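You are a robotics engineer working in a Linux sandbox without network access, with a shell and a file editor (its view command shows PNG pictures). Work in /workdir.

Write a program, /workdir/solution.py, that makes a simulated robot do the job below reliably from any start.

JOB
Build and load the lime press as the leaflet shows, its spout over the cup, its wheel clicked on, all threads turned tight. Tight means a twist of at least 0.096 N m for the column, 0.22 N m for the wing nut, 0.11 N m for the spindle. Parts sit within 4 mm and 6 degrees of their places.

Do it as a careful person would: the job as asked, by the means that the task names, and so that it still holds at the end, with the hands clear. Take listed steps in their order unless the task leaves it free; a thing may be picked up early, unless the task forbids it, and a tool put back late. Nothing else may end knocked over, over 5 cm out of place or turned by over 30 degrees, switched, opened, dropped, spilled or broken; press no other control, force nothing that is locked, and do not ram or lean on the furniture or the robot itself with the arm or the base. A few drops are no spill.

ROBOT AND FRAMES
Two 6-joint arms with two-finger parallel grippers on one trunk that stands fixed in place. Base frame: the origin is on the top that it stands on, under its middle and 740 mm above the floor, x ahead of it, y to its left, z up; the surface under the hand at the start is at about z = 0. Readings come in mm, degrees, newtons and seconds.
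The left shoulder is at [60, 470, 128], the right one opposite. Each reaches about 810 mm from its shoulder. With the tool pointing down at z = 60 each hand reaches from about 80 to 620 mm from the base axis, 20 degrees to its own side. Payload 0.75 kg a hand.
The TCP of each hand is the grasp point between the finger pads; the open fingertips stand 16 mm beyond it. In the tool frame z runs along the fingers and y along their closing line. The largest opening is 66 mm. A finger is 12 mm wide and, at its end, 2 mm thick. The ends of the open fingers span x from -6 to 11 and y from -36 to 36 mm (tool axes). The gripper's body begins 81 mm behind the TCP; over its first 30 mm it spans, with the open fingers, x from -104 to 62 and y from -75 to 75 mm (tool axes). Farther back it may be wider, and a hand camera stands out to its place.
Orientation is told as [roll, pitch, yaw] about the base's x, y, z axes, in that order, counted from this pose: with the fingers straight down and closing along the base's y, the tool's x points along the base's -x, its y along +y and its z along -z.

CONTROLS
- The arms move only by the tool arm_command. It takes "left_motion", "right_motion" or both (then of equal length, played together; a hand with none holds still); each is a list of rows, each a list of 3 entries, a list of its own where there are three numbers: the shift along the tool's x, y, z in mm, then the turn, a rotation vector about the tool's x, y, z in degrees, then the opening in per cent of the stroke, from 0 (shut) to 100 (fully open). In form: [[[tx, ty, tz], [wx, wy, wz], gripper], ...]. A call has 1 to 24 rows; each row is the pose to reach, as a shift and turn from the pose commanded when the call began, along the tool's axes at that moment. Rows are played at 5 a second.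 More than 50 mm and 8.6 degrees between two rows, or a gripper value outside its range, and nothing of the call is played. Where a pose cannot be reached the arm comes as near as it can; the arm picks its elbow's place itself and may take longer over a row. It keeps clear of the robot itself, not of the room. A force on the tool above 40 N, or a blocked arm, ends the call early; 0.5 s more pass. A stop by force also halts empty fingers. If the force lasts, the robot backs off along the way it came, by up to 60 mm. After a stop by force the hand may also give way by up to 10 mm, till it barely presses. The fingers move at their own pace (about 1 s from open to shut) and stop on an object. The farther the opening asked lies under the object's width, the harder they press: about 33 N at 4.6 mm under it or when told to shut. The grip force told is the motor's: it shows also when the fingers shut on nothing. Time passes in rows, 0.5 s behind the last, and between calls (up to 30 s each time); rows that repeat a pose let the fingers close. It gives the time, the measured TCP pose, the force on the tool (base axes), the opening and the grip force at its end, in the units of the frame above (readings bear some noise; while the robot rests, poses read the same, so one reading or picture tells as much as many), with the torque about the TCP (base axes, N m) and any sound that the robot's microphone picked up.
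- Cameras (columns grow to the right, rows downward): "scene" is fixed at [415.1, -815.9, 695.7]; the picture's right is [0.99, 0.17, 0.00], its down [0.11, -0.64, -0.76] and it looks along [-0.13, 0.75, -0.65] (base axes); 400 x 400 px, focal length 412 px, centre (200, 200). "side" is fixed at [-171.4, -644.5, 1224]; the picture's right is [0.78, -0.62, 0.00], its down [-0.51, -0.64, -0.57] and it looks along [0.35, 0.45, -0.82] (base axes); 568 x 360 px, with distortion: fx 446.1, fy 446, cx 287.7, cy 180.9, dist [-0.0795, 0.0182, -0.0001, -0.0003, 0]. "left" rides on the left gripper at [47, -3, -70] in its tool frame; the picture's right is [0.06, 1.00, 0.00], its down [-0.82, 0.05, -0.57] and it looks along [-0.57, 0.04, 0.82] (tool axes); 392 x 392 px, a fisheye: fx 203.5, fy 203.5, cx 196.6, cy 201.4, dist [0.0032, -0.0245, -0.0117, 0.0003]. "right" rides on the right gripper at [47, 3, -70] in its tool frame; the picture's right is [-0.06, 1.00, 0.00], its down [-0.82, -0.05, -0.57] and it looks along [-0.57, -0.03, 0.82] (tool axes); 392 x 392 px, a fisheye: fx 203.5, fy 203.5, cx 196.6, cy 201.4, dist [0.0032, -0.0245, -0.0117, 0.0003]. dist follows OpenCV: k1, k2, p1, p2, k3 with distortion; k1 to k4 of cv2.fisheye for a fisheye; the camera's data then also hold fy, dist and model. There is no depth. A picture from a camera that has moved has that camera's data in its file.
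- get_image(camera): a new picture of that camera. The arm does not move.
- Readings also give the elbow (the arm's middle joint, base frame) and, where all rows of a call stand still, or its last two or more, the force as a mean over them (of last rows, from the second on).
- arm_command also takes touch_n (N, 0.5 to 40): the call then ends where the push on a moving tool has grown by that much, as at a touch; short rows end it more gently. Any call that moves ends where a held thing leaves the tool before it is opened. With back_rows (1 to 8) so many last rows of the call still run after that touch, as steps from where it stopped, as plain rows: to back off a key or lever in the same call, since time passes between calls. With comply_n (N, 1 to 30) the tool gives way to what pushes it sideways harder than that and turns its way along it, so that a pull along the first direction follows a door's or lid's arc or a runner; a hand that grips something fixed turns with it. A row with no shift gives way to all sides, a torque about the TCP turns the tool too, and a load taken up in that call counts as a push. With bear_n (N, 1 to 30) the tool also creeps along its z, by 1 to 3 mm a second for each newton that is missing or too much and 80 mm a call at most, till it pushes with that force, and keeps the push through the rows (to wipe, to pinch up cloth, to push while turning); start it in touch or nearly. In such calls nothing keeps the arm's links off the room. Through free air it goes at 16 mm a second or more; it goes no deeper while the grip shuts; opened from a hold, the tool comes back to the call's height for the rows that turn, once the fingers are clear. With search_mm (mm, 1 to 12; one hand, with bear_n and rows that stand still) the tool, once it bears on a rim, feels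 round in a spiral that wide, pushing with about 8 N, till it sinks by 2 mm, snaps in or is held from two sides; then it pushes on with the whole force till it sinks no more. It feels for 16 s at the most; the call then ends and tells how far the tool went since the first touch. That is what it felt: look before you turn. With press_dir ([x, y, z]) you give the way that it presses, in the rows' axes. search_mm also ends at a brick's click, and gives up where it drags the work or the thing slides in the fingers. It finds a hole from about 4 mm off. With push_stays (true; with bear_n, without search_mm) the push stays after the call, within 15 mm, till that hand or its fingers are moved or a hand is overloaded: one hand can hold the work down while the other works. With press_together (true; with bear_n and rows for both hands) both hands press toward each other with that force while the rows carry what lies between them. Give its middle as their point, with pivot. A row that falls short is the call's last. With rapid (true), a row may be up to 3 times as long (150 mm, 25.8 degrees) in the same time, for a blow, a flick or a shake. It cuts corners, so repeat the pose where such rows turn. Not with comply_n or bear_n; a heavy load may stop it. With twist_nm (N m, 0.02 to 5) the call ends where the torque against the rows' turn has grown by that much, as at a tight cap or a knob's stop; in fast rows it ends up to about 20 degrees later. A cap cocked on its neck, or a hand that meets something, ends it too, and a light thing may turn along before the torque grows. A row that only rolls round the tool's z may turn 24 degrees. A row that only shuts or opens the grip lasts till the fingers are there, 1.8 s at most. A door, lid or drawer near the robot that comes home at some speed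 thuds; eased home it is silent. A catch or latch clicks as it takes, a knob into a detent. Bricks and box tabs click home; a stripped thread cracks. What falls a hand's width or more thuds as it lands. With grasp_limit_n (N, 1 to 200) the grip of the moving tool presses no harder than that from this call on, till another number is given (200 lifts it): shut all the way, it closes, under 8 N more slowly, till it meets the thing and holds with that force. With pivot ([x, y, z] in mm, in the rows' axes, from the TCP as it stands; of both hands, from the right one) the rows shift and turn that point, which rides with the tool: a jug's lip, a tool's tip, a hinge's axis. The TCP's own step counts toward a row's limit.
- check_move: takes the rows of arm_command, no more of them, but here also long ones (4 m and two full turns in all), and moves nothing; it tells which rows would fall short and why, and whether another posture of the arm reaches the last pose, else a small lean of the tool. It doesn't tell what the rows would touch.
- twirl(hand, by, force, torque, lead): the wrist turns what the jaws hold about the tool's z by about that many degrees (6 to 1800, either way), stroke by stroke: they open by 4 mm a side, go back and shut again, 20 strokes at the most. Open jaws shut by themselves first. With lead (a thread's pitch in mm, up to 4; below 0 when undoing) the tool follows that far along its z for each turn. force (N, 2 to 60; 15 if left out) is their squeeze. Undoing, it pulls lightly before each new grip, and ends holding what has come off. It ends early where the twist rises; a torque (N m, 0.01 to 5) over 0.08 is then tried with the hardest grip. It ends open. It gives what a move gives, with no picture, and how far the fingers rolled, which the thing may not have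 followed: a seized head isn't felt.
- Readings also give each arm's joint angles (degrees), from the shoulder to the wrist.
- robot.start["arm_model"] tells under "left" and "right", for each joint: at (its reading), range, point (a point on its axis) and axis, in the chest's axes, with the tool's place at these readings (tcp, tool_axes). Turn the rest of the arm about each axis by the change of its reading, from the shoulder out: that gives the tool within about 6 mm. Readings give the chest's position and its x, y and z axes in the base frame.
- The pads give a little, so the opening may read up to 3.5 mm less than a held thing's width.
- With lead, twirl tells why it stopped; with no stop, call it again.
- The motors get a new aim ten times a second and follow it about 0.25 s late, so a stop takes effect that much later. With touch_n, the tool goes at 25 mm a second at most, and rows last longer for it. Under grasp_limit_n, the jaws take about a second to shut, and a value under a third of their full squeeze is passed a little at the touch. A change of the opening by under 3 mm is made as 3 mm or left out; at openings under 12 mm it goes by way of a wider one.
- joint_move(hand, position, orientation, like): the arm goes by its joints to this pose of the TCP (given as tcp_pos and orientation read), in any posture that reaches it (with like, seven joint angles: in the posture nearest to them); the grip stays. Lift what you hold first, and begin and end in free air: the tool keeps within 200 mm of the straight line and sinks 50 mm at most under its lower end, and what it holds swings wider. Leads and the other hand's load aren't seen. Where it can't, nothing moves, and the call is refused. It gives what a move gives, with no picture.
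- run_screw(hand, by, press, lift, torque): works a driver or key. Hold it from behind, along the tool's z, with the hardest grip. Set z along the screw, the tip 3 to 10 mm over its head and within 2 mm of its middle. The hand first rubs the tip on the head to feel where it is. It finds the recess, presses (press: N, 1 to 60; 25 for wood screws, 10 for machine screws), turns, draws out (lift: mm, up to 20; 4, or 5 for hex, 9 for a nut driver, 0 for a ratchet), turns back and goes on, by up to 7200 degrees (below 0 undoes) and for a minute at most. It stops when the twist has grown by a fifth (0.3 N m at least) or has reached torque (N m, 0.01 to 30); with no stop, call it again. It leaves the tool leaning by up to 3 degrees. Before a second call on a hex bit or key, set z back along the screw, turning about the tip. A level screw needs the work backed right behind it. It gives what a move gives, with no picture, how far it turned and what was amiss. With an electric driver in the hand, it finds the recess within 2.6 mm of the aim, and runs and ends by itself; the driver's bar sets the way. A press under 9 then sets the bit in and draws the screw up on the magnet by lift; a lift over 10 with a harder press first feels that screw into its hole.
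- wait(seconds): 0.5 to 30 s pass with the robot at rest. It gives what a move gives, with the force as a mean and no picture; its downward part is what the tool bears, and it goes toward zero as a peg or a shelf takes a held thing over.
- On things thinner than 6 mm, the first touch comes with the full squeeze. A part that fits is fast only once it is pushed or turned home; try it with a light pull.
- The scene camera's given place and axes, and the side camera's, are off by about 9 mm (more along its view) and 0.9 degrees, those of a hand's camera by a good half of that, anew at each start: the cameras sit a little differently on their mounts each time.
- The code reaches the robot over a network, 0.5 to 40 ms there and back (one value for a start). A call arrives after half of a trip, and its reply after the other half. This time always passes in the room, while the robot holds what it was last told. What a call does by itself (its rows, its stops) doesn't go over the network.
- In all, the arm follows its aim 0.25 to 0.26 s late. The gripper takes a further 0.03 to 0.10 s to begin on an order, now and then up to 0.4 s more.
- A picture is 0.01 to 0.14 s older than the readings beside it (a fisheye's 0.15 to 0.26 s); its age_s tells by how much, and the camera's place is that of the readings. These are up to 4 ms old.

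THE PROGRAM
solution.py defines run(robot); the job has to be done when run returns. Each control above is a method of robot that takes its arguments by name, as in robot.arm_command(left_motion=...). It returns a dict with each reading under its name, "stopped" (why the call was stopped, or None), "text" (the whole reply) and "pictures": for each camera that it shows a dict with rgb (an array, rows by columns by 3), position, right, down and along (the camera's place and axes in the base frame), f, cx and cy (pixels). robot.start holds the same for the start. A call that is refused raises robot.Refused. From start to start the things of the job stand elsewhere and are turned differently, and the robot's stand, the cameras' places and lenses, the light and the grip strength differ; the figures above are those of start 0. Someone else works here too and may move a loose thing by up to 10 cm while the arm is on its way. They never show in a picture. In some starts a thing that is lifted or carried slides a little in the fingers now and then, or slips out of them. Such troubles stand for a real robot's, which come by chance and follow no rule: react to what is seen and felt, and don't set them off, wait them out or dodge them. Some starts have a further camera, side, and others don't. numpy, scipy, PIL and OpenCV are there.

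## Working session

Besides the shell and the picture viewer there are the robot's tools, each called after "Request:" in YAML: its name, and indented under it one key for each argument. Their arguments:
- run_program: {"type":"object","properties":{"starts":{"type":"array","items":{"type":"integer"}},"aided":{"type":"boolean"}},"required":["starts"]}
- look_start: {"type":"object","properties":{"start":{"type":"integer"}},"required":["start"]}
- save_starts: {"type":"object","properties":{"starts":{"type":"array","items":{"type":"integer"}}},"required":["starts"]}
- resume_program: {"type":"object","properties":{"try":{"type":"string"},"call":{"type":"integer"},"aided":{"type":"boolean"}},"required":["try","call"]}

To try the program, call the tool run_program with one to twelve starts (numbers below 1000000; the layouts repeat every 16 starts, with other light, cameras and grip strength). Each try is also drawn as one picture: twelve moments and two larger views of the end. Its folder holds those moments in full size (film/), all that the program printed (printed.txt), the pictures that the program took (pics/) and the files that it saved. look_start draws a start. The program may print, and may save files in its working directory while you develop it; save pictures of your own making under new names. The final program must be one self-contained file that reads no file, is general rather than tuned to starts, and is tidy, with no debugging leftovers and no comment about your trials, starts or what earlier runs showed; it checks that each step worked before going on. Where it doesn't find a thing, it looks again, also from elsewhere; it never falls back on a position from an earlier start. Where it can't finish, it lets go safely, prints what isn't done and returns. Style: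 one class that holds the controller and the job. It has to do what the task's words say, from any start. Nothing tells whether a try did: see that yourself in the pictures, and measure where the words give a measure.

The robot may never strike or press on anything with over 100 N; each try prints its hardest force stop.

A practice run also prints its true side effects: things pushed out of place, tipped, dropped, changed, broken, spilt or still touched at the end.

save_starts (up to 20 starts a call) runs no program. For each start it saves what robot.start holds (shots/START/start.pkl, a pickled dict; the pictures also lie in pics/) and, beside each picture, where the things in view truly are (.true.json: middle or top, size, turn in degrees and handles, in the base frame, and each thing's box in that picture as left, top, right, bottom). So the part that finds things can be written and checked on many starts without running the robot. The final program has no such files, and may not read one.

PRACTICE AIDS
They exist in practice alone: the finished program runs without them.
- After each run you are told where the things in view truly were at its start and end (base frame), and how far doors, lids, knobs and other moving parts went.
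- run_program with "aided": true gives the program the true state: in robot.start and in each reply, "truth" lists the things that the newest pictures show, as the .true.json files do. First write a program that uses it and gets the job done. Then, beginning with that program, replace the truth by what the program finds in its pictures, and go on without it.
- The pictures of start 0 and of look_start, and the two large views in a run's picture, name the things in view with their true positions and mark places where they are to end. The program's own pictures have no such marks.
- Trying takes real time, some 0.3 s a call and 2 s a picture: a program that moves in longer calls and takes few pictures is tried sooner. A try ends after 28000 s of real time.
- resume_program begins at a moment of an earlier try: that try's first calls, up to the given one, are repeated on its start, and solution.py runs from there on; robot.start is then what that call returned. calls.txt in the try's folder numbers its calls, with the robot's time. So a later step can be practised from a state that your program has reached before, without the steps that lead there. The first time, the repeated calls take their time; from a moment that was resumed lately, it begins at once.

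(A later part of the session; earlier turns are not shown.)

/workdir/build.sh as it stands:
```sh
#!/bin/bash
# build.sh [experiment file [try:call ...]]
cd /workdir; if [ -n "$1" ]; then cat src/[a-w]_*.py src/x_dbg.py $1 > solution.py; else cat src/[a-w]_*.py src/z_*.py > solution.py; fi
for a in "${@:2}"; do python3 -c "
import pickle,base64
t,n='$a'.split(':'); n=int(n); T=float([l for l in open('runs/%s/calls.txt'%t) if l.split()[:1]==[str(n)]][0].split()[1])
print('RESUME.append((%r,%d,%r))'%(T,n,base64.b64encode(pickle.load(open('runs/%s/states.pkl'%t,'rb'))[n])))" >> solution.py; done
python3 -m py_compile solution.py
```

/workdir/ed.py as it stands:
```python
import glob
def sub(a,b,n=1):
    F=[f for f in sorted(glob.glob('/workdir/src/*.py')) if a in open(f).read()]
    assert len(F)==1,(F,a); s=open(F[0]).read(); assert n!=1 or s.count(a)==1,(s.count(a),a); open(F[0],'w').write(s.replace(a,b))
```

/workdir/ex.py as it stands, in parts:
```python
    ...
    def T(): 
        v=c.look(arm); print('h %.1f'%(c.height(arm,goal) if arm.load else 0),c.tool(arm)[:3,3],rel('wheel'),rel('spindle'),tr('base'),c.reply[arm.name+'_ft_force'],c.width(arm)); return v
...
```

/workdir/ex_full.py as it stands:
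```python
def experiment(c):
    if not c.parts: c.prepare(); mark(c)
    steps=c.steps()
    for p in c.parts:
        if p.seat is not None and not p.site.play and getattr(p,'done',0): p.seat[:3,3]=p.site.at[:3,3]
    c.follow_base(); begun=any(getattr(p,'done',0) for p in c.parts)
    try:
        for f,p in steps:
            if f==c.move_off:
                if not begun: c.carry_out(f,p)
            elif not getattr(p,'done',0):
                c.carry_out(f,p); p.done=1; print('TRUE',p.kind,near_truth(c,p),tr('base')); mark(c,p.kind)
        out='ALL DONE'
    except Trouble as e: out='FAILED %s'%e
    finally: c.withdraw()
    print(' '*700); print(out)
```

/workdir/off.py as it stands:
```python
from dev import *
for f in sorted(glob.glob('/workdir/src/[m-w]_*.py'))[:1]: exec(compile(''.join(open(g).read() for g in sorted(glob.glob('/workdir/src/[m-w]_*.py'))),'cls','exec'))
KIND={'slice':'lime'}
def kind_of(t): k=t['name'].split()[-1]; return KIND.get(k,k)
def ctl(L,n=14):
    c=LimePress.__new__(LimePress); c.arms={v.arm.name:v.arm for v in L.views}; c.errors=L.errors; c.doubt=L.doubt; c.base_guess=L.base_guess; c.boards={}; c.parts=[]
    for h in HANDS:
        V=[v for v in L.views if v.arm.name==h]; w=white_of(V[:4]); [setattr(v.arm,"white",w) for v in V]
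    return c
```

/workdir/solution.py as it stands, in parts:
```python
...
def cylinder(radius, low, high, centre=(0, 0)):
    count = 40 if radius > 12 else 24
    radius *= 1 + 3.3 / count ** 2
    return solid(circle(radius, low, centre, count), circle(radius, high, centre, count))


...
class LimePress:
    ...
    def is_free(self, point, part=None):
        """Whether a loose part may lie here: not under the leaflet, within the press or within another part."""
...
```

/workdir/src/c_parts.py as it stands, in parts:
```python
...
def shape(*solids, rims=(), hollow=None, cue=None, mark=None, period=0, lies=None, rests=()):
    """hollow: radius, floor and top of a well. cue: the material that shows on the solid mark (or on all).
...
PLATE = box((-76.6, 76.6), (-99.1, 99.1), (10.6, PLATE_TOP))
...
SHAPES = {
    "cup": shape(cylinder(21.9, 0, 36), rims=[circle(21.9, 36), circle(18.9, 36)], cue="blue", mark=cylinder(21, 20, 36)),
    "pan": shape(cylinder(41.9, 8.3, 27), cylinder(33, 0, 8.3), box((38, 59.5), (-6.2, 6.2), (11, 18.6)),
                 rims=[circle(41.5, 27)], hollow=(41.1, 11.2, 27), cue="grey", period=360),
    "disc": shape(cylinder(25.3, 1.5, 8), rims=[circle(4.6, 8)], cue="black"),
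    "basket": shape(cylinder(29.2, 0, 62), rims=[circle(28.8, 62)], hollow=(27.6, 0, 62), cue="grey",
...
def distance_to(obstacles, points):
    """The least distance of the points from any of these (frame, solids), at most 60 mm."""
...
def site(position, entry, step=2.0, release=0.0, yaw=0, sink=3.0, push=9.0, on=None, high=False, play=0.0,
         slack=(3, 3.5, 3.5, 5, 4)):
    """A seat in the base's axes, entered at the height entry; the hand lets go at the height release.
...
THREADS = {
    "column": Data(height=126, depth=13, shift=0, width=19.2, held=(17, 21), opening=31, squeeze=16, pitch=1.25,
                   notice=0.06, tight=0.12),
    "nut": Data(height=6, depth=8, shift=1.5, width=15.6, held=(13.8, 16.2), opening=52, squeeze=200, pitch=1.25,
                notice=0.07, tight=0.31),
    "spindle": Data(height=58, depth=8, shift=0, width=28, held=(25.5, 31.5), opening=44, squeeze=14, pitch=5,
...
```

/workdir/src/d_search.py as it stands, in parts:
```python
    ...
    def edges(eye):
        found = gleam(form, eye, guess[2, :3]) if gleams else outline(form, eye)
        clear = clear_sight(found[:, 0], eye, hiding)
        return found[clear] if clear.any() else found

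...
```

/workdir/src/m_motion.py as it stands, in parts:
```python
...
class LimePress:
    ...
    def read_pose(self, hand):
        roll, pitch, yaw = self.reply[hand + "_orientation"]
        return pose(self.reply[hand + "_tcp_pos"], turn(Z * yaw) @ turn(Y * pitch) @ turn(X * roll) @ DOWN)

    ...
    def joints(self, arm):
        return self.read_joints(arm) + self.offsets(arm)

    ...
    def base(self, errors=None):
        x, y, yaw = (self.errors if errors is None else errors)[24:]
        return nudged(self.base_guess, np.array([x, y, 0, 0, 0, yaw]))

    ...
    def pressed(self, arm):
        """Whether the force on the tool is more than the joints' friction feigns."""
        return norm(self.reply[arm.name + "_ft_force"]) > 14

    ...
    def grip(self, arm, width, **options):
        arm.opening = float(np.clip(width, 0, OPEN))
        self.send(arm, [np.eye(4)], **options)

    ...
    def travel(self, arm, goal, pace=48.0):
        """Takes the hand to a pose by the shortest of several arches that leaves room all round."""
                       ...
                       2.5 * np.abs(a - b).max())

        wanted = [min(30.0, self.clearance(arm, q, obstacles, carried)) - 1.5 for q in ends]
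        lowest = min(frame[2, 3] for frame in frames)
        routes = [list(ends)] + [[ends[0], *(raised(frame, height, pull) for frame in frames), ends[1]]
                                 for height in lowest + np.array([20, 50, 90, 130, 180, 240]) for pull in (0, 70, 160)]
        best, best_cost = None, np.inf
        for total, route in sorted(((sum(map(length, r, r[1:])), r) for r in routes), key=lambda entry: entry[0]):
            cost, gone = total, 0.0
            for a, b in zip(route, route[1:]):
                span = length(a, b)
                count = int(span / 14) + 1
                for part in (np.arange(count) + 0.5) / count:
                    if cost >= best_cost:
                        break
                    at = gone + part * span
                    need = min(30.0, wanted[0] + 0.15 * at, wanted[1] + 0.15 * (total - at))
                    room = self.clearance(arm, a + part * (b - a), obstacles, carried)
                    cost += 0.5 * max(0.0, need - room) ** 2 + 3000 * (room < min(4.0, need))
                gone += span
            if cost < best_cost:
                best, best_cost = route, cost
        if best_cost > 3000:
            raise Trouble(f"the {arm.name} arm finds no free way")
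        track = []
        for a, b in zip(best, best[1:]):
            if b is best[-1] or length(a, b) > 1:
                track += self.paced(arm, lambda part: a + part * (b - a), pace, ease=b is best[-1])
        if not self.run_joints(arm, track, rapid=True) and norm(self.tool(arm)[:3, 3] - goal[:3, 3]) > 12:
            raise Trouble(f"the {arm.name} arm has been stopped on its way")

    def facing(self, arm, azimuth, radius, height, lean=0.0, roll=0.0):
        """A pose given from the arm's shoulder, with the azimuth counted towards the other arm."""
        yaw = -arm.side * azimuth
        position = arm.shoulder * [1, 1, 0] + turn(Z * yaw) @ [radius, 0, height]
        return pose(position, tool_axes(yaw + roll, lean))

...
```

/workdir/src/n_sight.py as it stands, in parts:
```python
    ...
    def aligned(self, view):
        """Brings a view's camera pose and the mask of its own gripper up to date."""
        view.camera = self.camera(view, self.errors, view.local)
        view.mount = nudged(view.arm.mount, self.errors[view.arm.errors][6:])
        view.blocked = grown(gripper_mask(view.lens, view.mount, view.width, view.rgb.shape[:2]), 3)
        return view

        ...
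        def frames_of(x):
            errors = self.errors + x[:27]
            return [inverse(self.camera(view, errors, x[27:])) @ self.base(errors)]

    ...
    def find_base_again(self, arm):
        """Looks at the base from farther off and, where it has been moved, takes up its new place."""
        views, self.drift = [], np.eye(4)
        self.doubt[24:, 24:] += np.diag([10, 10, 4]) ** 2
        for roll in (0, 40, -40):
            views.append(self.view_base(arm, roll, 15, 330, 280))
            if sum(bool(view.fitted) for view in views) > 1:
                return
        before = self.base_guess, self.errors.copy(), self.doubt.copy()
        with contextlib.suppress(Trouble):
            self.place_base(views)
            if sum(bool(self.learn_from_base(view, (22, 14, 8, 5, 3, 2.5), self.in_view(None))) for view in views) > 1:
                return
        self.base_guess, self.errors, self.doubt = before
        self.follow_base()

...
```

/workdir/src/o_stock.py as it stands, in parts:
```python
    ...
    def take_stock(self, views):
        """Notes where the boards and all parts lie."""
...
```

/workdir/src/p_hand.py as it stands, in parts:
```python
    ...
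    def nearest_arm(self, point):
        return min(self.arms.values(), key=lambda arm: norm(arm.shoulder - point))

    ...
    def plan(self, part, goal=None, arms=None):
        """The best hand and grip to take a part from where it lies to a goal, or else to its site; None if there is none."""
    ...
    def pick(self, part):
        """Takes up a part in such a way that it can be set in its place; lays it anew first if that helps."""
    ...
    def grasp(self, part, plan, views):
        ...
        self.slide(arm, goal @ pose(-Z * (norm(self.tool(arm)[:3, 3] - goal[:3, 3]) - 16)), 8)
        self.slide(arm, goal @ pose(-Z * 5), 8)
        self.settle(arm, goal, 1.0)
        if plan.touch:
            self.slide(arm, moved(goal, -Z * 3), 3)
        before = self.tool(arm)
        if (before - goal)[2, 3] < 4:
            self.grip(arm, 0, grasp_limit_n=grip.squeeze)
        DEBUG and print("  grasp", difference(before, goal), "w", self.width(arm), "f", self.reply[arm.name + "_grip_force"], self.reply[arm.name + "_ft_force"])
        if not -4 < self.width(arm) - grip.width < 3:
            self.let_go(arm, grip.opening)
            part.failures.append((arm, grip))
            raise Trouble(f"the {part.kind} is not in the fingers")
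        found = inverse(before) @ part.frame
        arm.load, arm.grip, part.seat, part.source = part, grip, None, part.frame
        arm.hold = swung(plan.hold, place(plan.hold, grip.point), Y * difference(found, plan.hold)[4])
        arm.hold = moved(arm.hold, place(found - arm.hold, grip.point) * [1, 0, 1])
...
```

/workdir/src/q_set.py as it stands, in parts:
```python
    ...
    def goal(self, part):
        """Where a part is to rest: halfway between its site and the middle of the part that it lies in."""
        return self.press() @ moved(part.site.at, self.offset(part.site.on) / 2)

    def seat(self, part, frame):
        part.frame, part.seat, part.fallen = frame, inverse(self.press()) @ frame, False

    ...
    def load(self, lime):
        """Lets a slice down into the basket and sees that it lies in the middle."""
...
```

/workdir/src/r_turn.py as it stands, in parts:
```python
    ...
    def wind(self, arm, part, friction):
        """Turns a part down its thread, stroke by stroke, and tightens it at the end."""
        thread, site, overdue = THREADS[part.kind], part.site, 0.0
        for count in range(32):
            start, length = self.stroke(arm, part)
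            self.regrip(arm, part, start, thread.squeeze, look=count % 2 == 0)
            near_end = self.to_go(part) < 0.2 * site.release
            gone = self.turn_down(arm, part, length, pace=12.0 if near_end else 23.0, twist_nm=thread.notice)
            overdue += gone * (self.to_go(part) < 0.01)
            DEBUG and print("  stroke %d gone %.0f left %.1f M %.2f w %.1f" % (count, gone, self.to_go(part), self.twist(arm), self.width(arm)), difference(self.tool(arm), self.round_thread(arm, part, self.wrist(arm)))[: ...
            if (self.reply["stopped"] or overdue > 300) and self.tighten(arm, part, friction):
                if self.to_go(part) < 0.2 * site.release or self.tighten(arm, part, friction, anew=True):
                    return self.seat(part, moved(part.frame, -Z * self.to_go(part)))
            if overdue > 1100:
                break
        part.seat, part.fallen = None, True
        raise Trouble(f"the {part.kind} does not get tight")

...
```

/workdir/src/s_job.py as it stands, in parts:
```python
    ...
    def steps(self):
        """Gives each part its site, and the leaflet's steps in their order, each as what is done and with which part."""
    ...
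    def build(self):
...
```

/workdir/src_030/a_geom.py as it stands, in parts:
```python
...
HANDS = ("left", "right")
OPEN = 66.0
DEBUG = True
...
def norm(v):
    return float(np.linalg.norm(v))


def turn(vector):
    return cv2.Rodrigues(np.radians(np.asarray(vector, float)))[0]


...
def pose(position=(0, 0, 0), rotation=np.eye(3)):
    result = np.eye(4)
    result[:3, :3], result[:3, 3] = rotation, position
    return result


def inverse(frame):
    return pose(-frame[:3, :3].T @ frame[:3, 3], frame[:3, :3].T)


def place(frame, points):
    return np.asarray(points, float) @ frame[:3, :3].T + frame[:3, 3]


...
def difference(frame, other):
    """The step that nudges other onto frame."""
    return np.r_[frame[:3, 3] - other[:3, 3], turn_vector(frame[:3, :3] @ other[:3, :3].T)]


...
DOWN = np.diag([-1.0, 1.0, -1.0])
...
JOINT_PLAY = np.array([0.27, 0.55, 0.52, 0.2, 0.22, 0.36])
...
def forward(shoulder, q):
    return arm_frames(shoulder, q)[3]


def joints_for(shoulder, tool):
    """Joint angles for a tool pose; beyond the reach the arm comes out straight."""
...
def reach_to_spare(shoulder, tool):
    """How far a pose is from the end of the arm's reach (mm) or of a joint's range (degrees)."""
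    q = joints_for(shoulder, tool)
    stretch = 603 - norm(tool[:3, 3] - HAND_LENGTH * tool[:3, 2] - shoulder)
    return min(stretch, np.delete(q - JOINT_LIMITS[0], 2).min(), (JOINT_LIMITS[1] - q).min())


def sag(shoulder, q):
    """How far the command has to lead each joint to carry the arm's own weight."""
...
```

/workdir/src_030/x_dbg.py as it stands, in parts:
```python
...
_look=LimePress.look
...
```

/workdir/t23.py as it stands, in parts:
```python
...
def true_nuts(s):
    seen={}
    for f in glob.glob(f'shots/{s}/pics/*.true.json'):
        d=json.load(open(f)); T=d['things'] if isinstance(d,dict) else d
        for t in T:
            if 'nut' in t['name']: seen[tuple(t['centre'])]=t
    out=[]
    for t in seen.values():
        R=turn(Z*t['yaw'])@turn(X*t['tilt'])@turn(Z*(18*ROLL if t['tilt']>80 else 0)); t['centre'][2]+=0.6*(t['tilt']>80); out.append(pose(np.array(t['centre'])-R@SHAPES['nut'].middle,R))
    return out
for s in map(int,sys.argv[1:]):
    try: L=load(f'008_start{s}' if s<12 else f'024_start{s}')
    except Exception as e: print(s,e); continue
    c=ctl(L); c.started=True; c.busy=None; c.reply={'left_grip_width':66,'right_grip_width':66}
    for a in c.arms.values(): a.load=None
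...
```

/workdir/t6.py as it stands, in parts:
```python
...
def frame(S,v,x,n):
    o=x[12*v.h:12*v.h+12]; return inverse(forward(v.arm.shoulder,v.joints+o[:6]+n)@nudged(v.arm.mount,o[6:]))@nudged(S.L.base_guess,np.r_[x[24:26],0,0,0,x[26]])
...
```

```bash
cd /workdir; sed -i 's/in_view(None)/in_view()/' src/n_sight.py
python3 - <<'E'
from ed import sub
sub("PEDESTAL = cylinder(30,","LIME_ROOM = 4.6\nPEDESTAL = cylinder(30,")
sub("dict(fallen=False,lost=False,retried=False,failures=[]).items()]","dict(fallen=False,failures=[],attempt=0,hints=None,site=None,source=None).items()]\n        c.drift=getattr(c,'drift',np.eye(4))")
E
cat > lint.py <<'E'
import ast,sys,builtins,symtable
src=open(sys.argv[1]).read(); T=ast.parse(src); st=symtable.symtable(src,'f','exec')
G={s.get_name() for s in st.get_symbols() if s.is_assigned() or s.is_imported() or s.is_namespace()}|set(dir(builtins))
used=set()
def walk(t):
    for s in t.get_symbols():
        if s.is_global() and s.is_referenced():
            used.add(s.get_name())
            if s.get_name() not in G: print('undefined',s.get_name(),'in',t.get_name())
        if t.get_type()=='function' and s.is_local() and not s.is_referenced() and not s.get_name().startswith(('_','.')):
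            def inner(t): return any(any(x.get_name()==s.get_name() and x.is_free() for x in c.get_symbols()) or inner(c) for c in t.get_children())
            if not inner(t): print('unused local',s.get_name(),'in',t.get_name())
    for c in t.get_children(): walk(c)
walk(st)
for s in st.get_symbols():
    if s.is_referenced(): used.add(s.get_name())
print('unused globals',[s.get_name() for s in st.get_symbols() if s.get_name() not in used])
C=[n for n in T.body if isinstance(n,ast.ClassDef) and n.name=='LimePress'][0]
M={f.name:f for f in C.body if isinstance(f,ast.FunctionDef)}
names=[f.name for f in C.body if isinstance(f,ast.FunctionDef)]; print('dup',[n for n in set(names) if names.count(n)>1])
A={n.attr for n in ast.walk(C) if isinstance(n,ast.Attribute) and isinstance(n.value,ast.Name) and n.value.id=='self' and isinstance(n.ctx,ast.Store)}
U=set()
for n in ast.walk(T):
    if isinstance(n,ast.Attribute): U.add(n.attr)
    if isinstance(n,ast.Attribute) and isinstance(n.value,ast.Name) and n.value.id=='self' and n.attr not in M and n.attr not in A and n.lineno<=C.end_lineno: print('no attr',n.attr,n.lineno)
F={f.name:f for f in T.body if isinstance(f,ast.FunctionDef)}
for n in ast.walk(T):
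    if isinstance(n,ast.Call):
        f=None
        if isinstance(n.func,ast.Attribute) and isinstance(n.func.value,ast.Name) and n.func.value.id=='self' and n.func.attr in M: f=M[n.func.attr]; k=1
        if isinstance(n.func,ast.Name) and n.func.id in F: f=F[n.func.id]; k=0
        if f and not any(isinstance(a,ast.Starred) for a in n.args):
            P=[a.arg for a in f.args.args][k:]; need=P[:len(P)-len(f.args.defaults)]
            given=P[:len(n.args)]+[x.arg for x in n.keywords]
            if (len(n.args)>len(P) and not f.args.vararg) or any(p not in given for p in need) or (not f.args.kwarg and any(g not in P for g in given)): print('bad call',f.name,n.lineno)
print('unused methods',[m for m in M if m not in U]); print('clash',A&set(M))
E
./build.sh ex_full.py; python3 lint.py solution.py
```

```text
unused local index in fit
unused local side in wing
unused local at in crossbar_with
unused local point in grips
unused local width in grips
unused local depth in grips
unused local squeeze in grips
unused local leans in grips
unused local gap in grips
unused local cost in grips
unused local side in grips
unused local low in grips
unused local spacing in lattice
unused local edges in fit_part
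unused local frame in frames_of
unused local score in best_shifts
unused local wobble in refit
unused local doubt in refit
unused local frame in aim_spout
unused local floors in lying_steel
unused local tilt in lying_steel
unused local middle in lying_steel
unused local point in lambda
unused local free in find_patch
unused local labels in find_patch
unused local self in paced
unused local arm in paced
unused local joints_at in paced
unused local without in placed
unused local self in clearance
unused local self in facing
unused local self in camera
unused local eye in lambda
unused local shift in look_round
unused local self in viewpoint
unused local self in off_floor
unused local sunk in plan
unused local self in way_out
unused local self in offset
unused local self in turns_of
unused local self in hold_at
unused local uprights in hover
unused local shift in press_to
unused local self in over
unused local self in to_go
unused local s in note
unused local name in tr
unused local name in rel
unused local R in rel
unused local kind in P
unused globals ['pixel_rays', 'STUD_TOP', 'say', 'P', 'run']
dup []
bad call shape 443
bad call shape 451
bad call shape 454
bad call shape 455
bad call shape 457
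bad call shape 458
bad call shape 460
bad call shape 461
bad call shape 463
bad call shape 465
bad call shape 467
bad call shape 468
bad call shape 469
bad call shape 471
unused methods ['__init__', 'build']
clash set()
```

```bash
cd /workdir; cat > t34.py <<'E'
from off import *
import json
LimePress.allowed=lambda *a:True
ROLL=int(sys.argv.pop(1))
def true_nuts(s):
    seen={}
    for f in glob.glob(f'shots/{s}/pics/*.true.json'):
        d=json.load(open(f)); T=d['things'] if isinstance(d,dict) else d
        for t in T:
            if 'nut' in t['name']: seen[tuple(t['centre'])]=t
    out=[]
    for t in seen.values():
        R=turn(Z*t['yaw'])@turn(X*t['tilt'])@turn(Z*(18*ROLL if t['tilt']>80 else 0)); t['centre'][2]+=0.6*(t['tilt']>80); out.append(pose(np.array(t['centre'])-R@SHAPES['nut'].middle,R))
    return out
for s in map(int,sys.argv[1:]):
    try: L=load(f'008_start{s}' if s<12 else f'024_start{s}')
    except Exception as e: print(s,e); continue
    c=ctl(L); c.started=False; c.drift=np.eye(4); c.busy=None; c.reply={'left_grip_width':66,'right_grip_width':66}
    for a in c.arms.values(): a.load=None
    t=time.time(); c.take_stock([c.aligned(v) for v in L.views[:14]]); out=['stock %.0fs missing %s'%(time.time()-t,[p.kind for p in c.parts if p.frame is None])]; c.started=True
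    tn=true_nuts(s)
    for p in [p for p in c.parts if p.kind=='nut']:
        i=int(np.argmin([norm(f[:3,3]-p.frame[:3,3]) for f in tn])); out.append('d%.0f'%norm(place(tn[i]-p.frame,p.shape.middle))); p.frame=tn.pop(i)
    c.locate=lambda p,arm=None:[Data(arm=c.nearest_arm(p.frame[:3,3]))]
    def grasp(part,plan,views): out.append('[%s %s l%d w%d c%d]'%(part.kind,plan.arm.name[0],plan.grip.lean,plan.grip.width,plan.cost)); c.cur=part; return plan.arm
    def put(arm,goal): c.cur.frame=goal; out.append('->'+str(goal[:2,3].round()))
    c.grasp,c.put_down,c.lift=grasp,put,lambda a:a
    for f,p in c.steps():
        t=time.time()
        if f==c.move_off:
            d=distance_to([(c.base(),[PLATE])],place(p.frame,p.shape.middle)[None])
            if d<59: out.append('close%.0f'%d); f(p)
        else:
            if p.kind in('nut','spindle'):
                try: c.pick(p)
                except Trouble as e: out.append(str(e))
            c.seat(p,c.goal(p))
        if time.time()-t>4: out.append('(%.0fs)'%(time.time()-t))
    print(s,' '.join(out),flush=True)
E
(python3 t34.py 1 0 1 2 3 4 5 6 7 > /tmp/a.txt 2>&1 &  python3 t34.py 1 8 9 10 11 12 13 14 15 > /tmp/b.txt 2>&1; wait); cat /tmp/a.txt /tmp/b.txt
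```

```text
0 stock 14s missing [] d12 d10 [nut r l-15 w9 c13] ->[ 340. -470.] [nut r l56 w39 c20] (5s) [nut r l-90 w38 c87] (6s) [spindle r l75 w28 c30]
1 stock 15s missing [] d1 d3 close24 (7s) [nut r l46 w39 c19] [nut r l0 w9 c14] ->[ 378. -498.] [nut r l56 w39 c21] (6s) [spindle r l90 w28 c48] (7s)
2 stock 16s missing [] d5 d6 [nut r l0 w9 c6] ->[ 339. -494.] [nut r l56 w39 c20] (6s) [nut r l0 w39 c2] [spindle r l56 w28 c33]
3 stock 16s missing [] d9 d11 [nut r l38 w39 c18] [nut r l10 w39 c6] [spindle r l-64 w28 c43]
4 stock 17s missing [] d4 d8 close24 [nut r l0 w9 c18] ->[ 378. -498.] (6s) [nut r l0 w9 c5] ->[ 330. -398.] [nut r l56 w39 c18] (5s) [nut r l56 w39 c20] [spindle r l46 w28 c12]
5 stock 16s missing [] d4 d6 [nut r l-75 w38 c80] (5s) [nut r l10 w39 c6] [spindle r l46 w28 c22]
6 stock 14s missing [] d7 d6 close53 [spindle r l64 w28 c53] ->[ 350. -495.] (7s) [nut r l0 w9 c7] ->[ 416. -400.] [nut r l56 w39 c21] (6s) [nut r l10 w15 c5] [spindle r l46 w28 c11]
7 stock 15s missing [] d2 d2 [nut r l-15 w9 c8] ->[ 170. -235.] [nut r l56 w39 c21] (6s) [nut r l0 w39 c0] [spindle r l75 w11 c77] (10s)
8 stock 14s missing [] d3 d3 [nut r l38 w39 c17] [nut r l10 w39 c6] [spindle r l30 w28 c13]
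9 stock 16s missing [] d8 d7 [nut r l-20 w39 c16] [nut r l0 w39 c1] [spindle r l64 w28 c38]
10 stock 16s missing [] d5 d7 [nut r l-15 w9 c22] ->[ 302. -484.] [nut r l56 w39 c22] (6s) [nut r l0 w39 c1] [spindle r l30 w28 c13]
11 stock 14s missing [] d7 d7 [nut r l-15 w9 c9] ->[ 359. -496.] [nut r l56 w39 c19] (6s) [nut r l0 w9 c27] ->[ 359. -496.] [nut r l56 w39 c21] (6s) [spindle r l90 w28 c77] (7s)
12 [Errno 2] No such file or directory: '/workdir/runs/024_start12/log.pkl'
13 stock 16s missing [] d6 d5 close10 (7s) [nut r l-15 w9 c8] ->[ 360. -470.] [nut r l56 w39 c19] (5s) [nut r l10 w39 c5] [spindle r l75 w28 c39]
14 stock 18s missing [] d6 d3 [nut r l10 w39 c9] [nut r l0 w39 c1] [spindle r l64 w11 c124] (9s)
15 [Errno 2] No such file or directory: '/workdir/runs/024_start15/log.pkl'
```

```bash
cd /workdir; cat > mock.py <<'E'
"""Smoke test: kinematic fake robot, stubbed vision, random troubles. usage: mock.py layout p seed"""
import sys,random
from off import *
s=int(sys.argv[1]); PR=float(sys.argv[2]); random.seed(int(sys.argv[3])); DEBUG=len(sys.argv)>4
def near_truth(c,p): return ''
L=load(f'008_start{s}'); c=ctl(L); c.started=False; c.drift=np.eye(4); c.busy=None; c.clicked=False
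for a in c.arms.values(): a.load=a.hold=a.grip=None; a.local=np.zeros(6); a.opening=OPEN
c.reply={'left_grip_width':66,'right_grip_width':66}
c.take_stock([c.aligned(v) for v in L.views[:14]]); c.started=True
bad=lambda k=1:random.random()<PR*k
def callers():
    f=sys._getframe(1); out={}
    while f: out.setdefault(f.f_code.co_name,f.f_locals); f=f.f_back
    return out
class R:
    class Refused(Exception): pass
    def __init__(s):
        s.q={h:joints_for(a.shoulder,c.facing(a,10,270,230)) for h,a in c.arms.items()}; s.w={h:66. for h in HANDS}; s.n=0; s.m=0; s.turned={}
        s.cmd={h:forward(a.shoulder,s.q[h]+sag(a.shoulder,s.q[h])) for h,a in c.arms.items()}
    def rep(s,**k):
        s.n+=1; r=dict(stopped=None,text='',time=s.n,**{})
        for h,a in c.arms.items():
            T=forward(a.shoulder,s.q[h]); M=T[:3,:3]@DOWN
            r[h+'_tcp_pos']=T[:3,3]; r[h+'_orientation']=np.degrees([np.arctan2(M[2,1],M[2,2]),-np.arcsin(M[2,0]),np.arctan2(M[1,0],M[0,0])])
            r[h+'_grip_width']=s.w[h]; r[h+'_grip_force']=0; r[h+'_ft_force']=np.zeros(3); r[h+'_moment']=-T[:3,2]*s.m
        r.update(k); return r
    def check_move(s,**k): return dict(text='')
    def wait(s,**k): return s.rep()
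    def get_image(s,camera): return dict(pictures={camera:dict(rgb=L.views[0].rgb)})
    def arm_command(s,**k):
        h=[h for h in HANDS if h+'_motion' in k][0]; a=c.arms[h]; rows=k[h+'_motion']; assert 0<len(rows)<25,len(rows); C=callers(); x={}; s.m=0.05
        last=np.eye(4); lim=3 if k.get('rapid') else 1
        for t,w,g in rows:
            assert 0<=g<=100; now=pose(t,turn(w)); d=difference(now,last); last=now
            assert norm(d[:3])<=50*lim and (norm(d[3:])<=8.6*lim or (norm(d[3:5])<1e-3 and abs(d[5])<=24)),(d,list(C))
        s.cmd[h]=s.cmd[h]@last; q=joints_for(a.shoulder,s.cmd[h]); q=q-sag(a.shoulder,q); q=q-sag(a.shoulder,q)+sag(a.shoulder,q+sag(a.shoulder,q))
        s.q[h]=np.clip(s.q[h],q-JOINT_PLAY,q+JOINT_PLAY); want=g*OPEN/100; stop=0
        if 'grasp' in C and want==0: stop=0 if bad() else C['grasp']['grip'].width-1
        elif a.load: stop=0 if bad(.05) else a.grip.width-1
        elif 'wind' in C:
            p=C['wind']['part']; stop=0 if bad(.3) else THREADS[p.kind].width-1
            if 'turn_down' in C:
                s.turned[id(p)]=s.turned.get(id(p),0)+C['turn_down']['by']
                if s.turned[id(p)]>(2150 if p.kind=='nut' else 1400): s.m=0.5; x=dict(stopped='twist' if 'twist_nm' in k else None)
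                elif 'twist_nm' in k and bad(.3): x=dict(stopped='twist')
        s.w[h]=max(want,stop)
        if 'bear_n' in k and k['bear_n']>=20 and not bad(3): x=dict(heard='snap')
        if 'travel' in C and bad(.05): x=dict(stopped='force')
        if x.get('stopped'): s.cmd[h]=forward(a.shoulder,s.q[h])
        return s.rep(**x)
c.robot=R(); c.reply=c.robot.rep()
def fit(sights,frames_of,information,reaches,start=None):
    x=np.zeros(len(information)); F=frames_of(x)
    for si,f in zip(sights,F): assert len(si.edges(inverse(f)[:3,3]))
    if 'inspect' in callers() and len(x)<20 and bad(): x[:2]=3.3
    return Data(x=x,information=information,support=0.7 if not blind[0] else 0.1,count=100)
blind=[0]; _look=LimePress.look
def look(c,arm): blind[0]=bad(.5); return _look(c,arm)
LimePress.look=look
def best_shifts(form,guesses,views,span,hiding=(),count=3): return [guesses[len(guesses)//2 if len(guesses)>60 and len(guesses)!=72 else -1 if len(guesses)==5 else 0]]
def rest_near(form,frame,*a,**k): return Data(frame=frame,support=0.1 if blind[0] else 0.7)
def aim_spout(form,frame,*a,**k): return Data(frame=frame,support=0.7)
def colour_match(*a): return .8
home={id(p):p.frame for p in c.parts}
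LimePress.spot=lambda c,p,views:[home[id(p)]] if views and not bad() else []
LimePress.prepare=lambda c:None
_poke=LimePress.poke
def poke(c,arm,goal,shift):
    r=_poke(c,arm,goal,shift); return arm.load.site.entry if norm(shift)>5 or bad(3) else r
LimePress.poke=poke
def find_patch(*a,**k): return None if bad(5) else c.base()@pose(rotation=turn(Z*90))
t=time.time(); c.build(); print('calls',c.robot.n,'%.0fs'%(time.time()-t))
E
(timeout 550 python3 mock.py 4 0 0 > /tmp/a.txt 2>&1 &  timeout 550 python3 mock.py 3 0.1 1 > /tmp/b.txt 2>&1; wait); cat /tmp/a.txt; echo; cat /tmp/b.txt
```

```text
  measure nut [424.49 -69.42   4.2 ] [-0.52, -0.86, -0.0] support 0.29 colour 0.00
  measure nut [424.49 -69.42   4.2 ] [-0.52, -0.86, -0.0] support 0.29 colour 0.00
  measure nut [422.05 -65.16   4.63] [0.2, -0.98, 0.02] support 0.30 colour 0.00
  measure nut [422.05 -65.16   4.63] [0.2, -0.98, 0.02] support 0.30 colour 0.00
  measure nut [423.22 -72.81   1.26] [0.47, -0.88, 0.01] support 0.30 colour 0.00
  measure nut [423.22 -72.81   1.26] [0.47, -0.88, 0.01] support 0.30 colour 0.00
  measure nut [429.61 -68.61  -1.77] [-0.31, -0.95, 0.08] support 0.31 colour 0.00
  measure nut [429.61 -68.61  -1.77] [-0.31, -0.95, 0.08] support 0.31 colour 0.00
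  measure nut [421.16 -73.75  -2.5 ] [-0.32, -0.95, 0.05] support 0.39 colour 0.00
  measure nut [421.16 -73.75  -2.5 ] [-0.32, -0.95, 0.05] support 0.39 colour 0.00
  measure nut [415.23 -71.25   1.36] [0.48, -0.88, 0.01] support 0.29 colour 0.00
  measure nut [415.23 -71.25   1.36] [0.48, -0.88, 0.01] support 0.29 colour 0.00
the nut is not to be found.
  measure cup [187.14 358.03  13.63] [0.24, -0.2, 0.95] support 0.15 colour 0.00
  measure cup [187.14 358.03  13.63] [0.24, -0.2, 0.95] support 0.15 colour 0.00
  measure cup [192.23 342.83  12.89] [0.08, 0.26, 0.96] support 0.16 colour 0.00
  measure cup [192.23 342.83  12.89] [0.08, 0.26, 0.96] support 0.16 colour 0.00
  measure cup [186.48 357.93  11.6 ] [0.26, -0.23, 0.94] support 0.14 colour 0.00
  measure cup [186.48 357.93  11.6 ] [0.26, -0.23, 0.94] support 0.14 colour 0.00
  measure cup [189.69 354.51  12.11] [0.08, -0.04, 1.0] support 0.14 colour 0.00
  measure cup [189.69 354.51  12.11] [0.08, -0.04, 1.0] support 0.14 colour 0.00
  measure cup [189.66 354.62  12.25] [0.08, -0.04, 1.0] support 0.15 colour 0.00
  measure cup [189.66 354.62  12.25] [0.08, -0.04, 1.0] support 0.15 colour 0.00
  measure cup [189.67 354.62  12.13] [0.07, -0.04, 1.0] support 0.15 colour 0.00
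  measure cup [189.67 354.62  12.13] [0.07, -0.04, 1.0] support 0.15 colour 0.00
the cup is not to be found.
  measure cup [189.73 354.43  11.96] [0.08, -0.04, 1.0] support 0.14 colour 0.00
  measure cup [189.73 354.43  11.96] [0.08, -0.04, 1.0] support 0.14 colour 0.00
  measure cup [188.6  355.01   8.81] [-0.0, -0.0, 1.0] support 0.12 colour 0.00
  measure cup [188.6  355.01   8.81] [-0.0, -0.0, 1.0] support 0.12 colour 0.00
  measure cup [189.67 354.5   12.06] [0.08, -0.04, 1.0] support 0.14 colour 0.00
  measure cup [189.67 354.5   12.06] [0.08, -0.04, 1.0] support 0.14 colour 0.00
  measure cup [186.91 360.42  12.67] [0.29, 0.03, 0.95] support 0.14 colour 0.00
  measure cup [186.91 360.42  12.67] [0.29, 0.03, 0.95] support 0.14 colour 0.00
the cup is not to be found.
Stopped: the cup cannot be fitted. Not fitted: cup, pan, disc, basket, lime, lime, plunger, column, column, crossbar, washer, washer, nut, nut, spindle, wheel
calls 306 33s

  measure cup [198.27 301.42  16.73] [-0.29, 0.15, 0.94] support 0.17 colour 0.00
  measure cup [198.27 301.42  16.73] [-0.29, 0.15, 0.94] support 0.17 colour 0.00
  measure cup [198.05 305.03  12.93] [-0.25, 0.24, 0.94] support 0.19 colour 0.00
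  measure cup [198.05 305.03  12.93] [-0.25, 0.24, 0.94] support 0.19 colour 0.00
  measure cup [197.94 304.9   12.99] [-0.25, 0.25, 0.94] support 0.19 colour 0.00
  measure cup [197.94 304.9   12.99] [-0.25, 0.25, 0.94] support 0.19 colour 0.00
  measure cup [197.93 304.89  13.02] [-0.25, 0.25, 0.94] support 0.19 colour 0.00
  measure cup [197.93 304.89  13.02] [-0.25, 0.25, 0.94] support 0.19 colour 0.00
  measure cup [197.93 304.91  12.98] [-0.25, 0.25, 0.94] support 0.19 colour 0.00
  measure cup [197.93 304.91  12.98] [-0.25, 0.25, 0.94] support 0.19 colour 0.00
the cup is not to be found.
  measure cup [197.91 304.88  13.06] [-0.25, 0.25, 0.94] support 0.19 colour 0.00
  measure cup [197.91 304.88  13.06] [-0.25, 0.25, 0.94] support 0.19 colour 0.00
  measure cup [197.94 304.9   12.99] [-0.25, 0.25, 0.94] support 0.19 colour 0.00
  measure cup [197.94 304.9   12.99] [-0.25, 0.25, 0.94] support 0.19 colour 0.00
  measure cup [197.93 304.89  13.02] [-0.25, 0.25, 0.94] support 0.19 colour 0.00
  measure cup [197.93 304.89  13.02] [-0.25, 0.25, 0.94] support 0.19 colour 0.00
  measure cup [197.93 304.91  12.98] [-0.25, 0.25, 0.94] support 0.19 colour 0.00
  measure cup [197.93 304.91  12.98] [-0.25, 0.25, 0.94] support 0.19 colour 0.00
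the cup is not to be found.
Stopped: the cup cannot be fitted. Not fitted: cup, pan, disc, basket, lime, lime, plunger, column, column, crossbar, washer, washer, nut, nut, spindle, wheel
calls 198 21s
```

```bash
cd /workdir; python3 - <<'E'
s=open('mock.py').read()
s=s.replace("t=time.time(); c.build()","import dev,off\nfor m in (dev,off):\n    for n in 'fit best_shifts rest_near aim_spout colour_match find_patch DEBUG near_truth'.split(): setattr(m,n,globals()[n])\nt=time.time(); c.build()")
open('mock.py','w').write(s)
E
(timeout 550 python3 mock.py 4 0 0 > /tmp/a.txt 2>&1 &  timeout 550 python3 mock.py 3 0.1 1 > /tmp/b.txt 2>&1; wait); tail -20 /tmp/a.txt; echo; tail -40 /tmp/b.txt
```

```text
no hand can take the nut to its place.
no hand can take the nut to its place.
no hand can take the nut to its place.
no hand can take the nut to its place.
no hand can take the nut to its place.
no hand can take the nut to its place.
no hand can take the nut to its place.
Stopped: the nut cannot be fitted. Not fitted: nut, spindle, wheel
calls 565 70s

the cup has slipped out of the fingers.
the basket is not where it was seen.
the basket does not sit in its place.
the plunger does not sit in its place.
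the column is not where it was seen.
the washer is not where it was seen.
The press is built and loaded.
calls 811 29s
```

```bash
cd /workdir; (for i in 1 2 3 4; do timeout 250 python3 mock.py 8 0.2 $i; done > /tmp/a.txt 2>&1 &  for i in 5 6 7 8; do timeout 250 python3 mock.py 9 0.15 $i; done > /tmp/b.txt 2>&1; wait); cat /tmp/a.txt | cut -c1-200; echo; cat /tmp/b.txt | cut -c1-200
```

```text
the cup has slipped out of the fingers.
the basket has slipped out of the fingers.
the basket does not sit in its place.
the basket is not where it was seen.
the lime is not in the fingers.
the plunger is not in the fingers.
the nut has slipped out of the fingers.
the nut does not get tight.
the press has been moved.
the press has been moved.
the wheel has not clicked on.
The press is built and loaded.
calls 1071 32s
the basket is not in the fingers.
the lime is not in the fingers.
the lime is not where it was seen.
the lime does not sit in its place.
the plunger is not where it was seen.
the washer is not in the fingers.
the washer is not in the fingers.
the press has been moved.
the press has been moved.
the wheel is not in the fingers.
the wheel is not in the fingers.
The press is built and loaded.
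calls 1086 37s
the cup is not where it was seen.
the cup does not sit in its place.
the disc does not sit in its place.
the lime is not in the fingers.
the basket has slipped out of the fingers.
the plunger has slipped out of the fingers.
the column is not where it was seen.
the right arm finds no free way.
the right arm finds no free way.
the washer has slipped out of the fingers.
the washer is not where it was seen.
the washer is not in the fingers.
the press has been moved.
the press has been moved.
the press has been moved.
the press has been moved.
the crossbar is not where it should be.
the press has been moved.
the spindle is not in the fingers.
the spindle is not where it was seen.
The press is built and loaded.
calls 1228 45s
the pan does not sit in its place.
the disc does not sit in its place.
the disc does not sit in its place.
the lime is not where it was seen.
the plunger does not sit in its place.
the crossbar is not in the fingers.
the press has been moved.
the nut has slipped out of the fingers.
the press has been moved.
the press has been moved.
the press has been moved.
the wheel is not in the fingers.
the wheel is not where it was seen.
the wheel is not where it was seen.
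The press is built and loaded.
calls 1172 40s

the cup is not in the fingers.
the cup has slipped out of the fingers.
the disc is not in the fingers.
the basket is not in the fingers.
the lime is not in the fingers.
the right arm finds no free way.
the right arm finds no free way.
the right arm finds no free way.
the right arm finds no free way.
the washer is not where it was seen.
the washer is not in the fingers.
the washer is not where it was seen.
the crossbar is not where it should be.
the press has been moved.
the press has been moved.
The press is built and loaded.
calls 951 38s
the disc does not sit in its place.
the lime is not in the fingers.
the basket is not in the fingers.
the plunger is not in the fingers.
the plunger is not where it was seen.
the plunger does not sit in its place.
the right arm finds no free way.
the right arm finds no free way.
the right arm finds no free way.
the right arm finds no free way.
the washer is not in the fingers.
the nut is not in the fingers.
the spindle is not in the fingers.
the press has been moved.
the press has been moved.
the wheel is not in the fingers.
The press is built and loaded.
calls 1032 48s
the disc does not sit in its place.
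the lime is not in the fingers.
the basket is not where it was seen.
the right arm finds no free way.
the right arm finds no free way.
the right arm finds no free way.
the right arm finds no free way.
the column has slipped out of the fingers.
the crossbar is not in the fingers.
the crossbar has slipped out of the fingers.
the washer does not sit in its place.
the washer does not sit in its place.
the nut is not where it was seen.
the press has been moved.
the spindle is not where it was seen.
The press is built and loaded.
calls 1053 50s
the cup does not sit in its place.
the pan does not sit in its place.
the disc has slipped out of the fingers.
the column is not in the fingers.
the right arm finds no free way.
the crossbar is not in the fingers.
the crossbar is not in the fingers.
the press has been moved.
the press has been moved.
the wheel is not in the fingers.
the wheel has not clicked on.
the wheel is not in the fingers.
the crossbar is not where it should be.
the wheel is not where it was seen.
The press is built and loaded.
calls 1136 42s
```

```bash
cd /workdir; sed -i 's/^t=time.time(); c.build()/_tr=LimePress.travel\ndef travel(c,arm,goal,pace=48.):\n    try: _tr(c,arm,goal,pace)\n    except Trouble as e:\n        if "free way" in str(e):\n            ob,ca=c.obstacles([arm.load]),c.carried_points(arm); print("   ",list(callers())[1:5],arm.load and arm.load.kind,c.tool(arm)[:3,3],goal[:3,3],[round(c.clearance(arm,q,ob,ca),1) for q in (c.joints(arm),joints_for(arm.shoulder,goal))])\n        raise\nLimePress.travel=travel\n&/' mock.py; (timeout 250 python3 mock.py 9 0.15 6 > /tmp/a.txt 2>&1 &  timeout 250 python3 mock.py 9 0 6 > /tmp/b.txt 2>&1; wait); cat /tmp/a.txt /tmp/b.txt | cut -c1-200
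```

```text
the disc does not sit in its place.
the lime is not in the fingers.
the basket is not in the fingers.
the plunger is not in the fingers.
the plunger is not where it was seen.
the plunger does not sit in its place.
    ['face', 'hover', 'set_in', 'fasten'] column [ 413.73 -219.39  153.34] [323.83  43.22 175.7 ] [np.float64(13.7), np.float64(12.0)]
the right arm finds no free way.
    ['face', 'hover', 'set_in', 'fasten'] column [ 414.04 -219.29  178.05] [323.83  43.22 175.7 ] [np.float64(28.6), np.float64(12.0)]
the right arm finds no free way.
    ['face', 'hover', 'set_in', 'fasten'] column [ 411.45 -218.23  153.53] [323.61  42.86 175.66] [np.float64(13.9), np.float64(12.0)]
the right arm finds no free way.
    ['face', 'hover', 'set_in', 'fasten'] column [ 411.7  -218.06  178.25] [323.61  42.86 175.66] [np.float64(37.8), np.float64(12.0)]
the right arm finds no free way.
the washer is not in the fingers.
the nut is not in the fingers.
the spindle is not in the fingers.
the press has been moved.
the press has been moved.
the wheel is not in the fingers.
The press is built and loaded.
calls 1032 53s
    ['face', 'hover', 'set_in', 'fasten'] column [ 413.73 -219.43  153.4 ] [323.82  43.22 175.73] [np.float64(13.7), np.float64(12.0)]
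the right arm finds no free way.
    ['face', 'hover', 'set_in', 'fasten'] column [ 413.97 -219.25  178.16] [323.82  43.22 175.73] [np.float64(28.6), np.float64(12.0)]
the right arm finds no free way.
    ['face', 'hover', 'set_in', 'fasten'] column [ 411.3  -218.05  153.74] [323.79  43.15 175.75] [np.float64(14.0), np.float64(12.0)]
the right arm finds no free way.
    ['face', 'hover', 'set_in', 'fasten'] column [ 411.58 -217.94  178.5 ] [323.79  43.15 175.75] [np.float64(38.1), np.float64(12.0)]
the right arm finds no free way.
The press is built and loaded.
calls 733 32s
```

```bash
cd /workdir; cp mock.py mock2.py; python3 - <<'E'
s=open('/workdir/mock2.py').read()
s=s.replace("        raise\n","        a=c.robot; c.robot=None; pickle.dump((dict(vars(c)),goal,arm.name),open('/tmp/fail.pkl','wb')); sys.exit()\n")
open('/workdir/mock2.py','w').write(s)
E
python3 mock2.py 9 0 6; cat > t35.py <<'E'
from off import *
d,goal,h=pickle.load(open('/tmp/fail.pkl','rb')); c=LimePress.__new__(LimePress); vars(c).update(d); arm=c.arms[h]
print(c.base()[:3,3],arm.grip.lean,c.joints(arm),joints_for(arm.shoulder,goal),reach_to_spare(arm.shoulder,goal))
for p in c.parts: print(p.kind,p.frame[:3,3],end='; ')
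import inspect,textwrap
src=open('src/m_motion.py').read(); i=src.index('    def travel'); j=src.index('    def facing'); src=textwrap.dedent(src[i:j])
src=src.replace("cost, gone = total, 0.0","cost, gone, rooms, best_cost = total, 0.0, [], np.inf").replace("                cost += 0.5","                rooms.append(int(room)); cost += 0.5").replace("        if cost < best_cost:","        print(int(total),int(cost),[forward(arm.shoulder,q)[:3,3].round().tolist() for q in route[1:-1]],min(rooms),np.argmin(rooms),len(rooms))\n        if cost < best_cost:").replace("    if best_cost > 3000:","    return\n    if best_cost > 3000:")
exec(src); travel(c,arm,goal)
E
python3 t35.py
```

```text
    ['face', 'hover', 'set_in', 'fasten'] column [ 413.73 -219.43  153.4 ] [323.82  43.22 175.73] [np.float64(13.7), np.float64(12.0)]
[299.38 -29.04   0.  ] 10 [35.77  8.95 93.51 -1.08 67.65  6.12] [62.98 43.51 33.36 -0.54 93.17  3.06] 7.946787146254223
crossbar [ 340.9  -302.78   17.2 ]; column [ 411.2  -220.98    9.93]; column [ 410.67 -280.98    9.88]; cup [254.28 -28.92  18.  ]; lime [322.28 -29.11  71.2 ]; lime [322.28 -29.11  83.2 ]; plunger [322.28 -29.11  96.2 ]; wheel [ 240.34 -373.79    9.3 ]; disc [322.28 -29.11  63.2 ]; pan [322.28 -29.11  52.  ]; basket [322.28 -29.11  63.2 ]; nut [ 160.93 -409.48    3.76]; nut [ 277.66 -287.5     8.33]; washer [ 216.36 -215.91   21.52]; washer [ 276.48 -215.79   22.43]; spindle [ 379.83 -305.8    16.23]; 278 13350 [] 0 14 20
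297 13318 [[414.0, -219.0, 173.0], [324.0, 43.0, 176.0]] 0 16 23
348 23309 [[414.0, -219.0, 203.0], [317.0, 29.0, 203.0]] 0 19 27
410 35388 [[357.0, -260.0, 173.0], [292.0, -19.0, 176.0]] -12 23 31
410 30441 [[357.0, -260.0, 203.0], [292.0, -19.0, 203.0]] -5 22 31
420 21309 [[414.0, -219.0, 243.0], [306.0, 8.0, 243.0]] -7 22 31
460 30376 [[357.0, -260.0, 243.0], [292.0, -19.0, 243.0]] -1 28 34
492 11604 [[414.0, -219.0, 283.0], [295.0, -14.0, 283.0]] 0 29 36
525 11426 [[357.0, -260.0, 283.0], [292.0, -19.0, 283.0]] 0 32 39
527 25067 [[288.0, -308.0, 173.0], [251.0, -99.0, 176.0]] -1 33 40
536 23434 [[288.0, -308.0, 203.0], [251.0, -99.0, 203.0]] -1 33 40
564 20192 [[288.0, -308.0, 243.0], [251.0, -99.0, 243.0]] -2 36 42
587 4626 [[414.0, -219.0, 333.0], [276.0, -49.0, 333.0]] 0 36 43
606 23439 [[288.0, -308.0, 283.0], [251.0, -99.0, 283.0]] -1 39 45
607 4618 [[357.0, -260.0, 333.0], [277.0, -47.0, 333.0]] 1 38 45
673 13947 [[288.0, -308.0, 333.0], [251.0, -99.0, 333.0]] 0 43 50
707 4578 [[394.0, -233.0, 393.0], [252.0, -96.0, 394.0]] 2 46 53
713 7720 [[357.0, -260.0, 393.0], [248.0, -104.0, 393.0]] 0 45 52
766 7787 [[288.0, -308.0, 393.0], [247.0, -106.0, 393.0]] 0 49 56Traceback (most recent call last):
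  File "/workdir/mock2.py", line 77, in travel
    try: _tr(c,arm,goal,pace)
         ~~~^^^^^^^^^^^^^^^^^
  File "cls", line 216, in travel
off.Trouble: the right arm finds no free way

During handling of the above exception, another exception occurred:

Traceback (most recent call last):
  File "cls", line 1158, in carry_out
  File "cls", line 999, in fasten
  File "cls", line 855, in set_in
  File "cls", line 801, in hover
  File "cls", line 760, in face
  File "/workdir/mock2.py", line 81, in travel
    a=c.robot; c.robot=None; pickle.dump((dict(vars(c)),goal,arm.name),open('/tmp/fail.pkl','wb')); sys.exit()
                                                                                                    ~~~~~~~~^^
SystemExit

During handling of the above exception, another exception occurred:

Traceback (most recent call last):
  File "cls", line 1214, in build
  File "cls", line 1159, in carry_out
AttributeError: 'NoneType' object has no attribute 'Refused'

During handling of the above exception, another exception occurred:

Traceback (most recent call last):
  File "cls", line 1217, in build
AttributeError: 'NoneType' object has no attribute 'Refused'

During handling of the above exception, another exception occurred:

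Traceback (most recent call last):
  File "/workdir/mock2.py", line 83, in <module>
    t=time.time(); c.build(); print('calls',c.robot.n,'%.0fs'%(time.time()-t))
                   ~~~~~~~^^
  File "cls", line 1220, in build
  File "cls", line 1190, in withdraw
AttributeError: 'NoneType' object has no attribute 'Refused'
```

```bash
cd /workdir; grep -c "free way" runs/030_*/printed.txt; grep -h "plan column" runs/030_*/printed.txt; for s in 0 1 3 4 5 10 12 14; do echo $s $(grep -v "^ \|^TRUE\|^==" runs/030_start$s/printed.txt | tr '\n' ' ' | cut -c1-400); done
```

```text
runs/030_start0/printed.txt:0
runs/030_start1/printed.txt:0
runs/030_start10/printed.txt:0
runs/030_start12/printed.txt:0
runs/030_start14/printed.txt:0
runs/030_start3/printed.txt:0
runs/030_start4/printed.txt:0
runs/030_start5/printed.txt:0
  plan column right lean 20 w 19.2 cost 6
  plan column right lean 0 w 19.2 cost 0
  plan column right lean 10 w 19.2 cost 3
  plan column right lean 0 w 19.2 cost 0
  plan column right lean 20 w 19.2 cost 6
  plan column right lean 0 w 19.2 cost 0
  plan column right lean 10 w 19.2 cost 3
  plan column right lean 0 w 19.2 cost 0
  plan column right lean 30 w 19.2 cost 9
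  plan column right lean 0 w 19.2 cost 0
  plan column right lean 46 w 19.2 cost 18
  plan column right lean 10 w 19.2 cost 3
  plan column right lean 30 w 19.2 cost 9
  plan column right lean 0 w 19.2 cost 0
0 the lime is not where it was seen. the lime is not to be found. the lime is not to be found. the lime is not to be found. the lime is not to be found. the lime is not to be found. FAILED the lime cannot be fitted
1 the lime is not in the fingers. the nut is not in the fingers. the nut has slipped out of the fingers. the spindle is not on its thread. ALL DONE
3 the washer does not sit in its place. no hand can take the washer. no hand can take the washer. no hand can take the washer. no hand can take the washer. no hand can take the washer. FAILED the washer cannot be fitted
4 the washer has been moved. the washer has been moved. the nut is not in the fingers. the nut is not in the fingers. no hand can take the nut. no hand can take the nut. no hand can take the nut. no hand can take the nut. no hand can take the nut. FAILED the nut cannot be fitted
5 ALL DONE
10 the pan does not sit in its place. the nut is not on its thread. the nut has slipped out of the fingers. the nut is not to be found. the nut is not to be found. the nut is not to be found. the nut is not to be found. FAILED the nut cannot be fitted
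12 the nut is not in the fingers. the nut is not in the fingers. the nut is not in the fingers. the nut does not go into its place. the spindle does not go into its place. the wheel does not go into its place. the wheel does not go into its place. ALL DONE
14 the basket is not where it was seen. the nut is not on its thread. the nut is not on its thread. the nut has slipped out of the fingers. no hand can take the nut. no hand can take the nut. no hand can take the nut. FAILED the nut cannot be fitted
```

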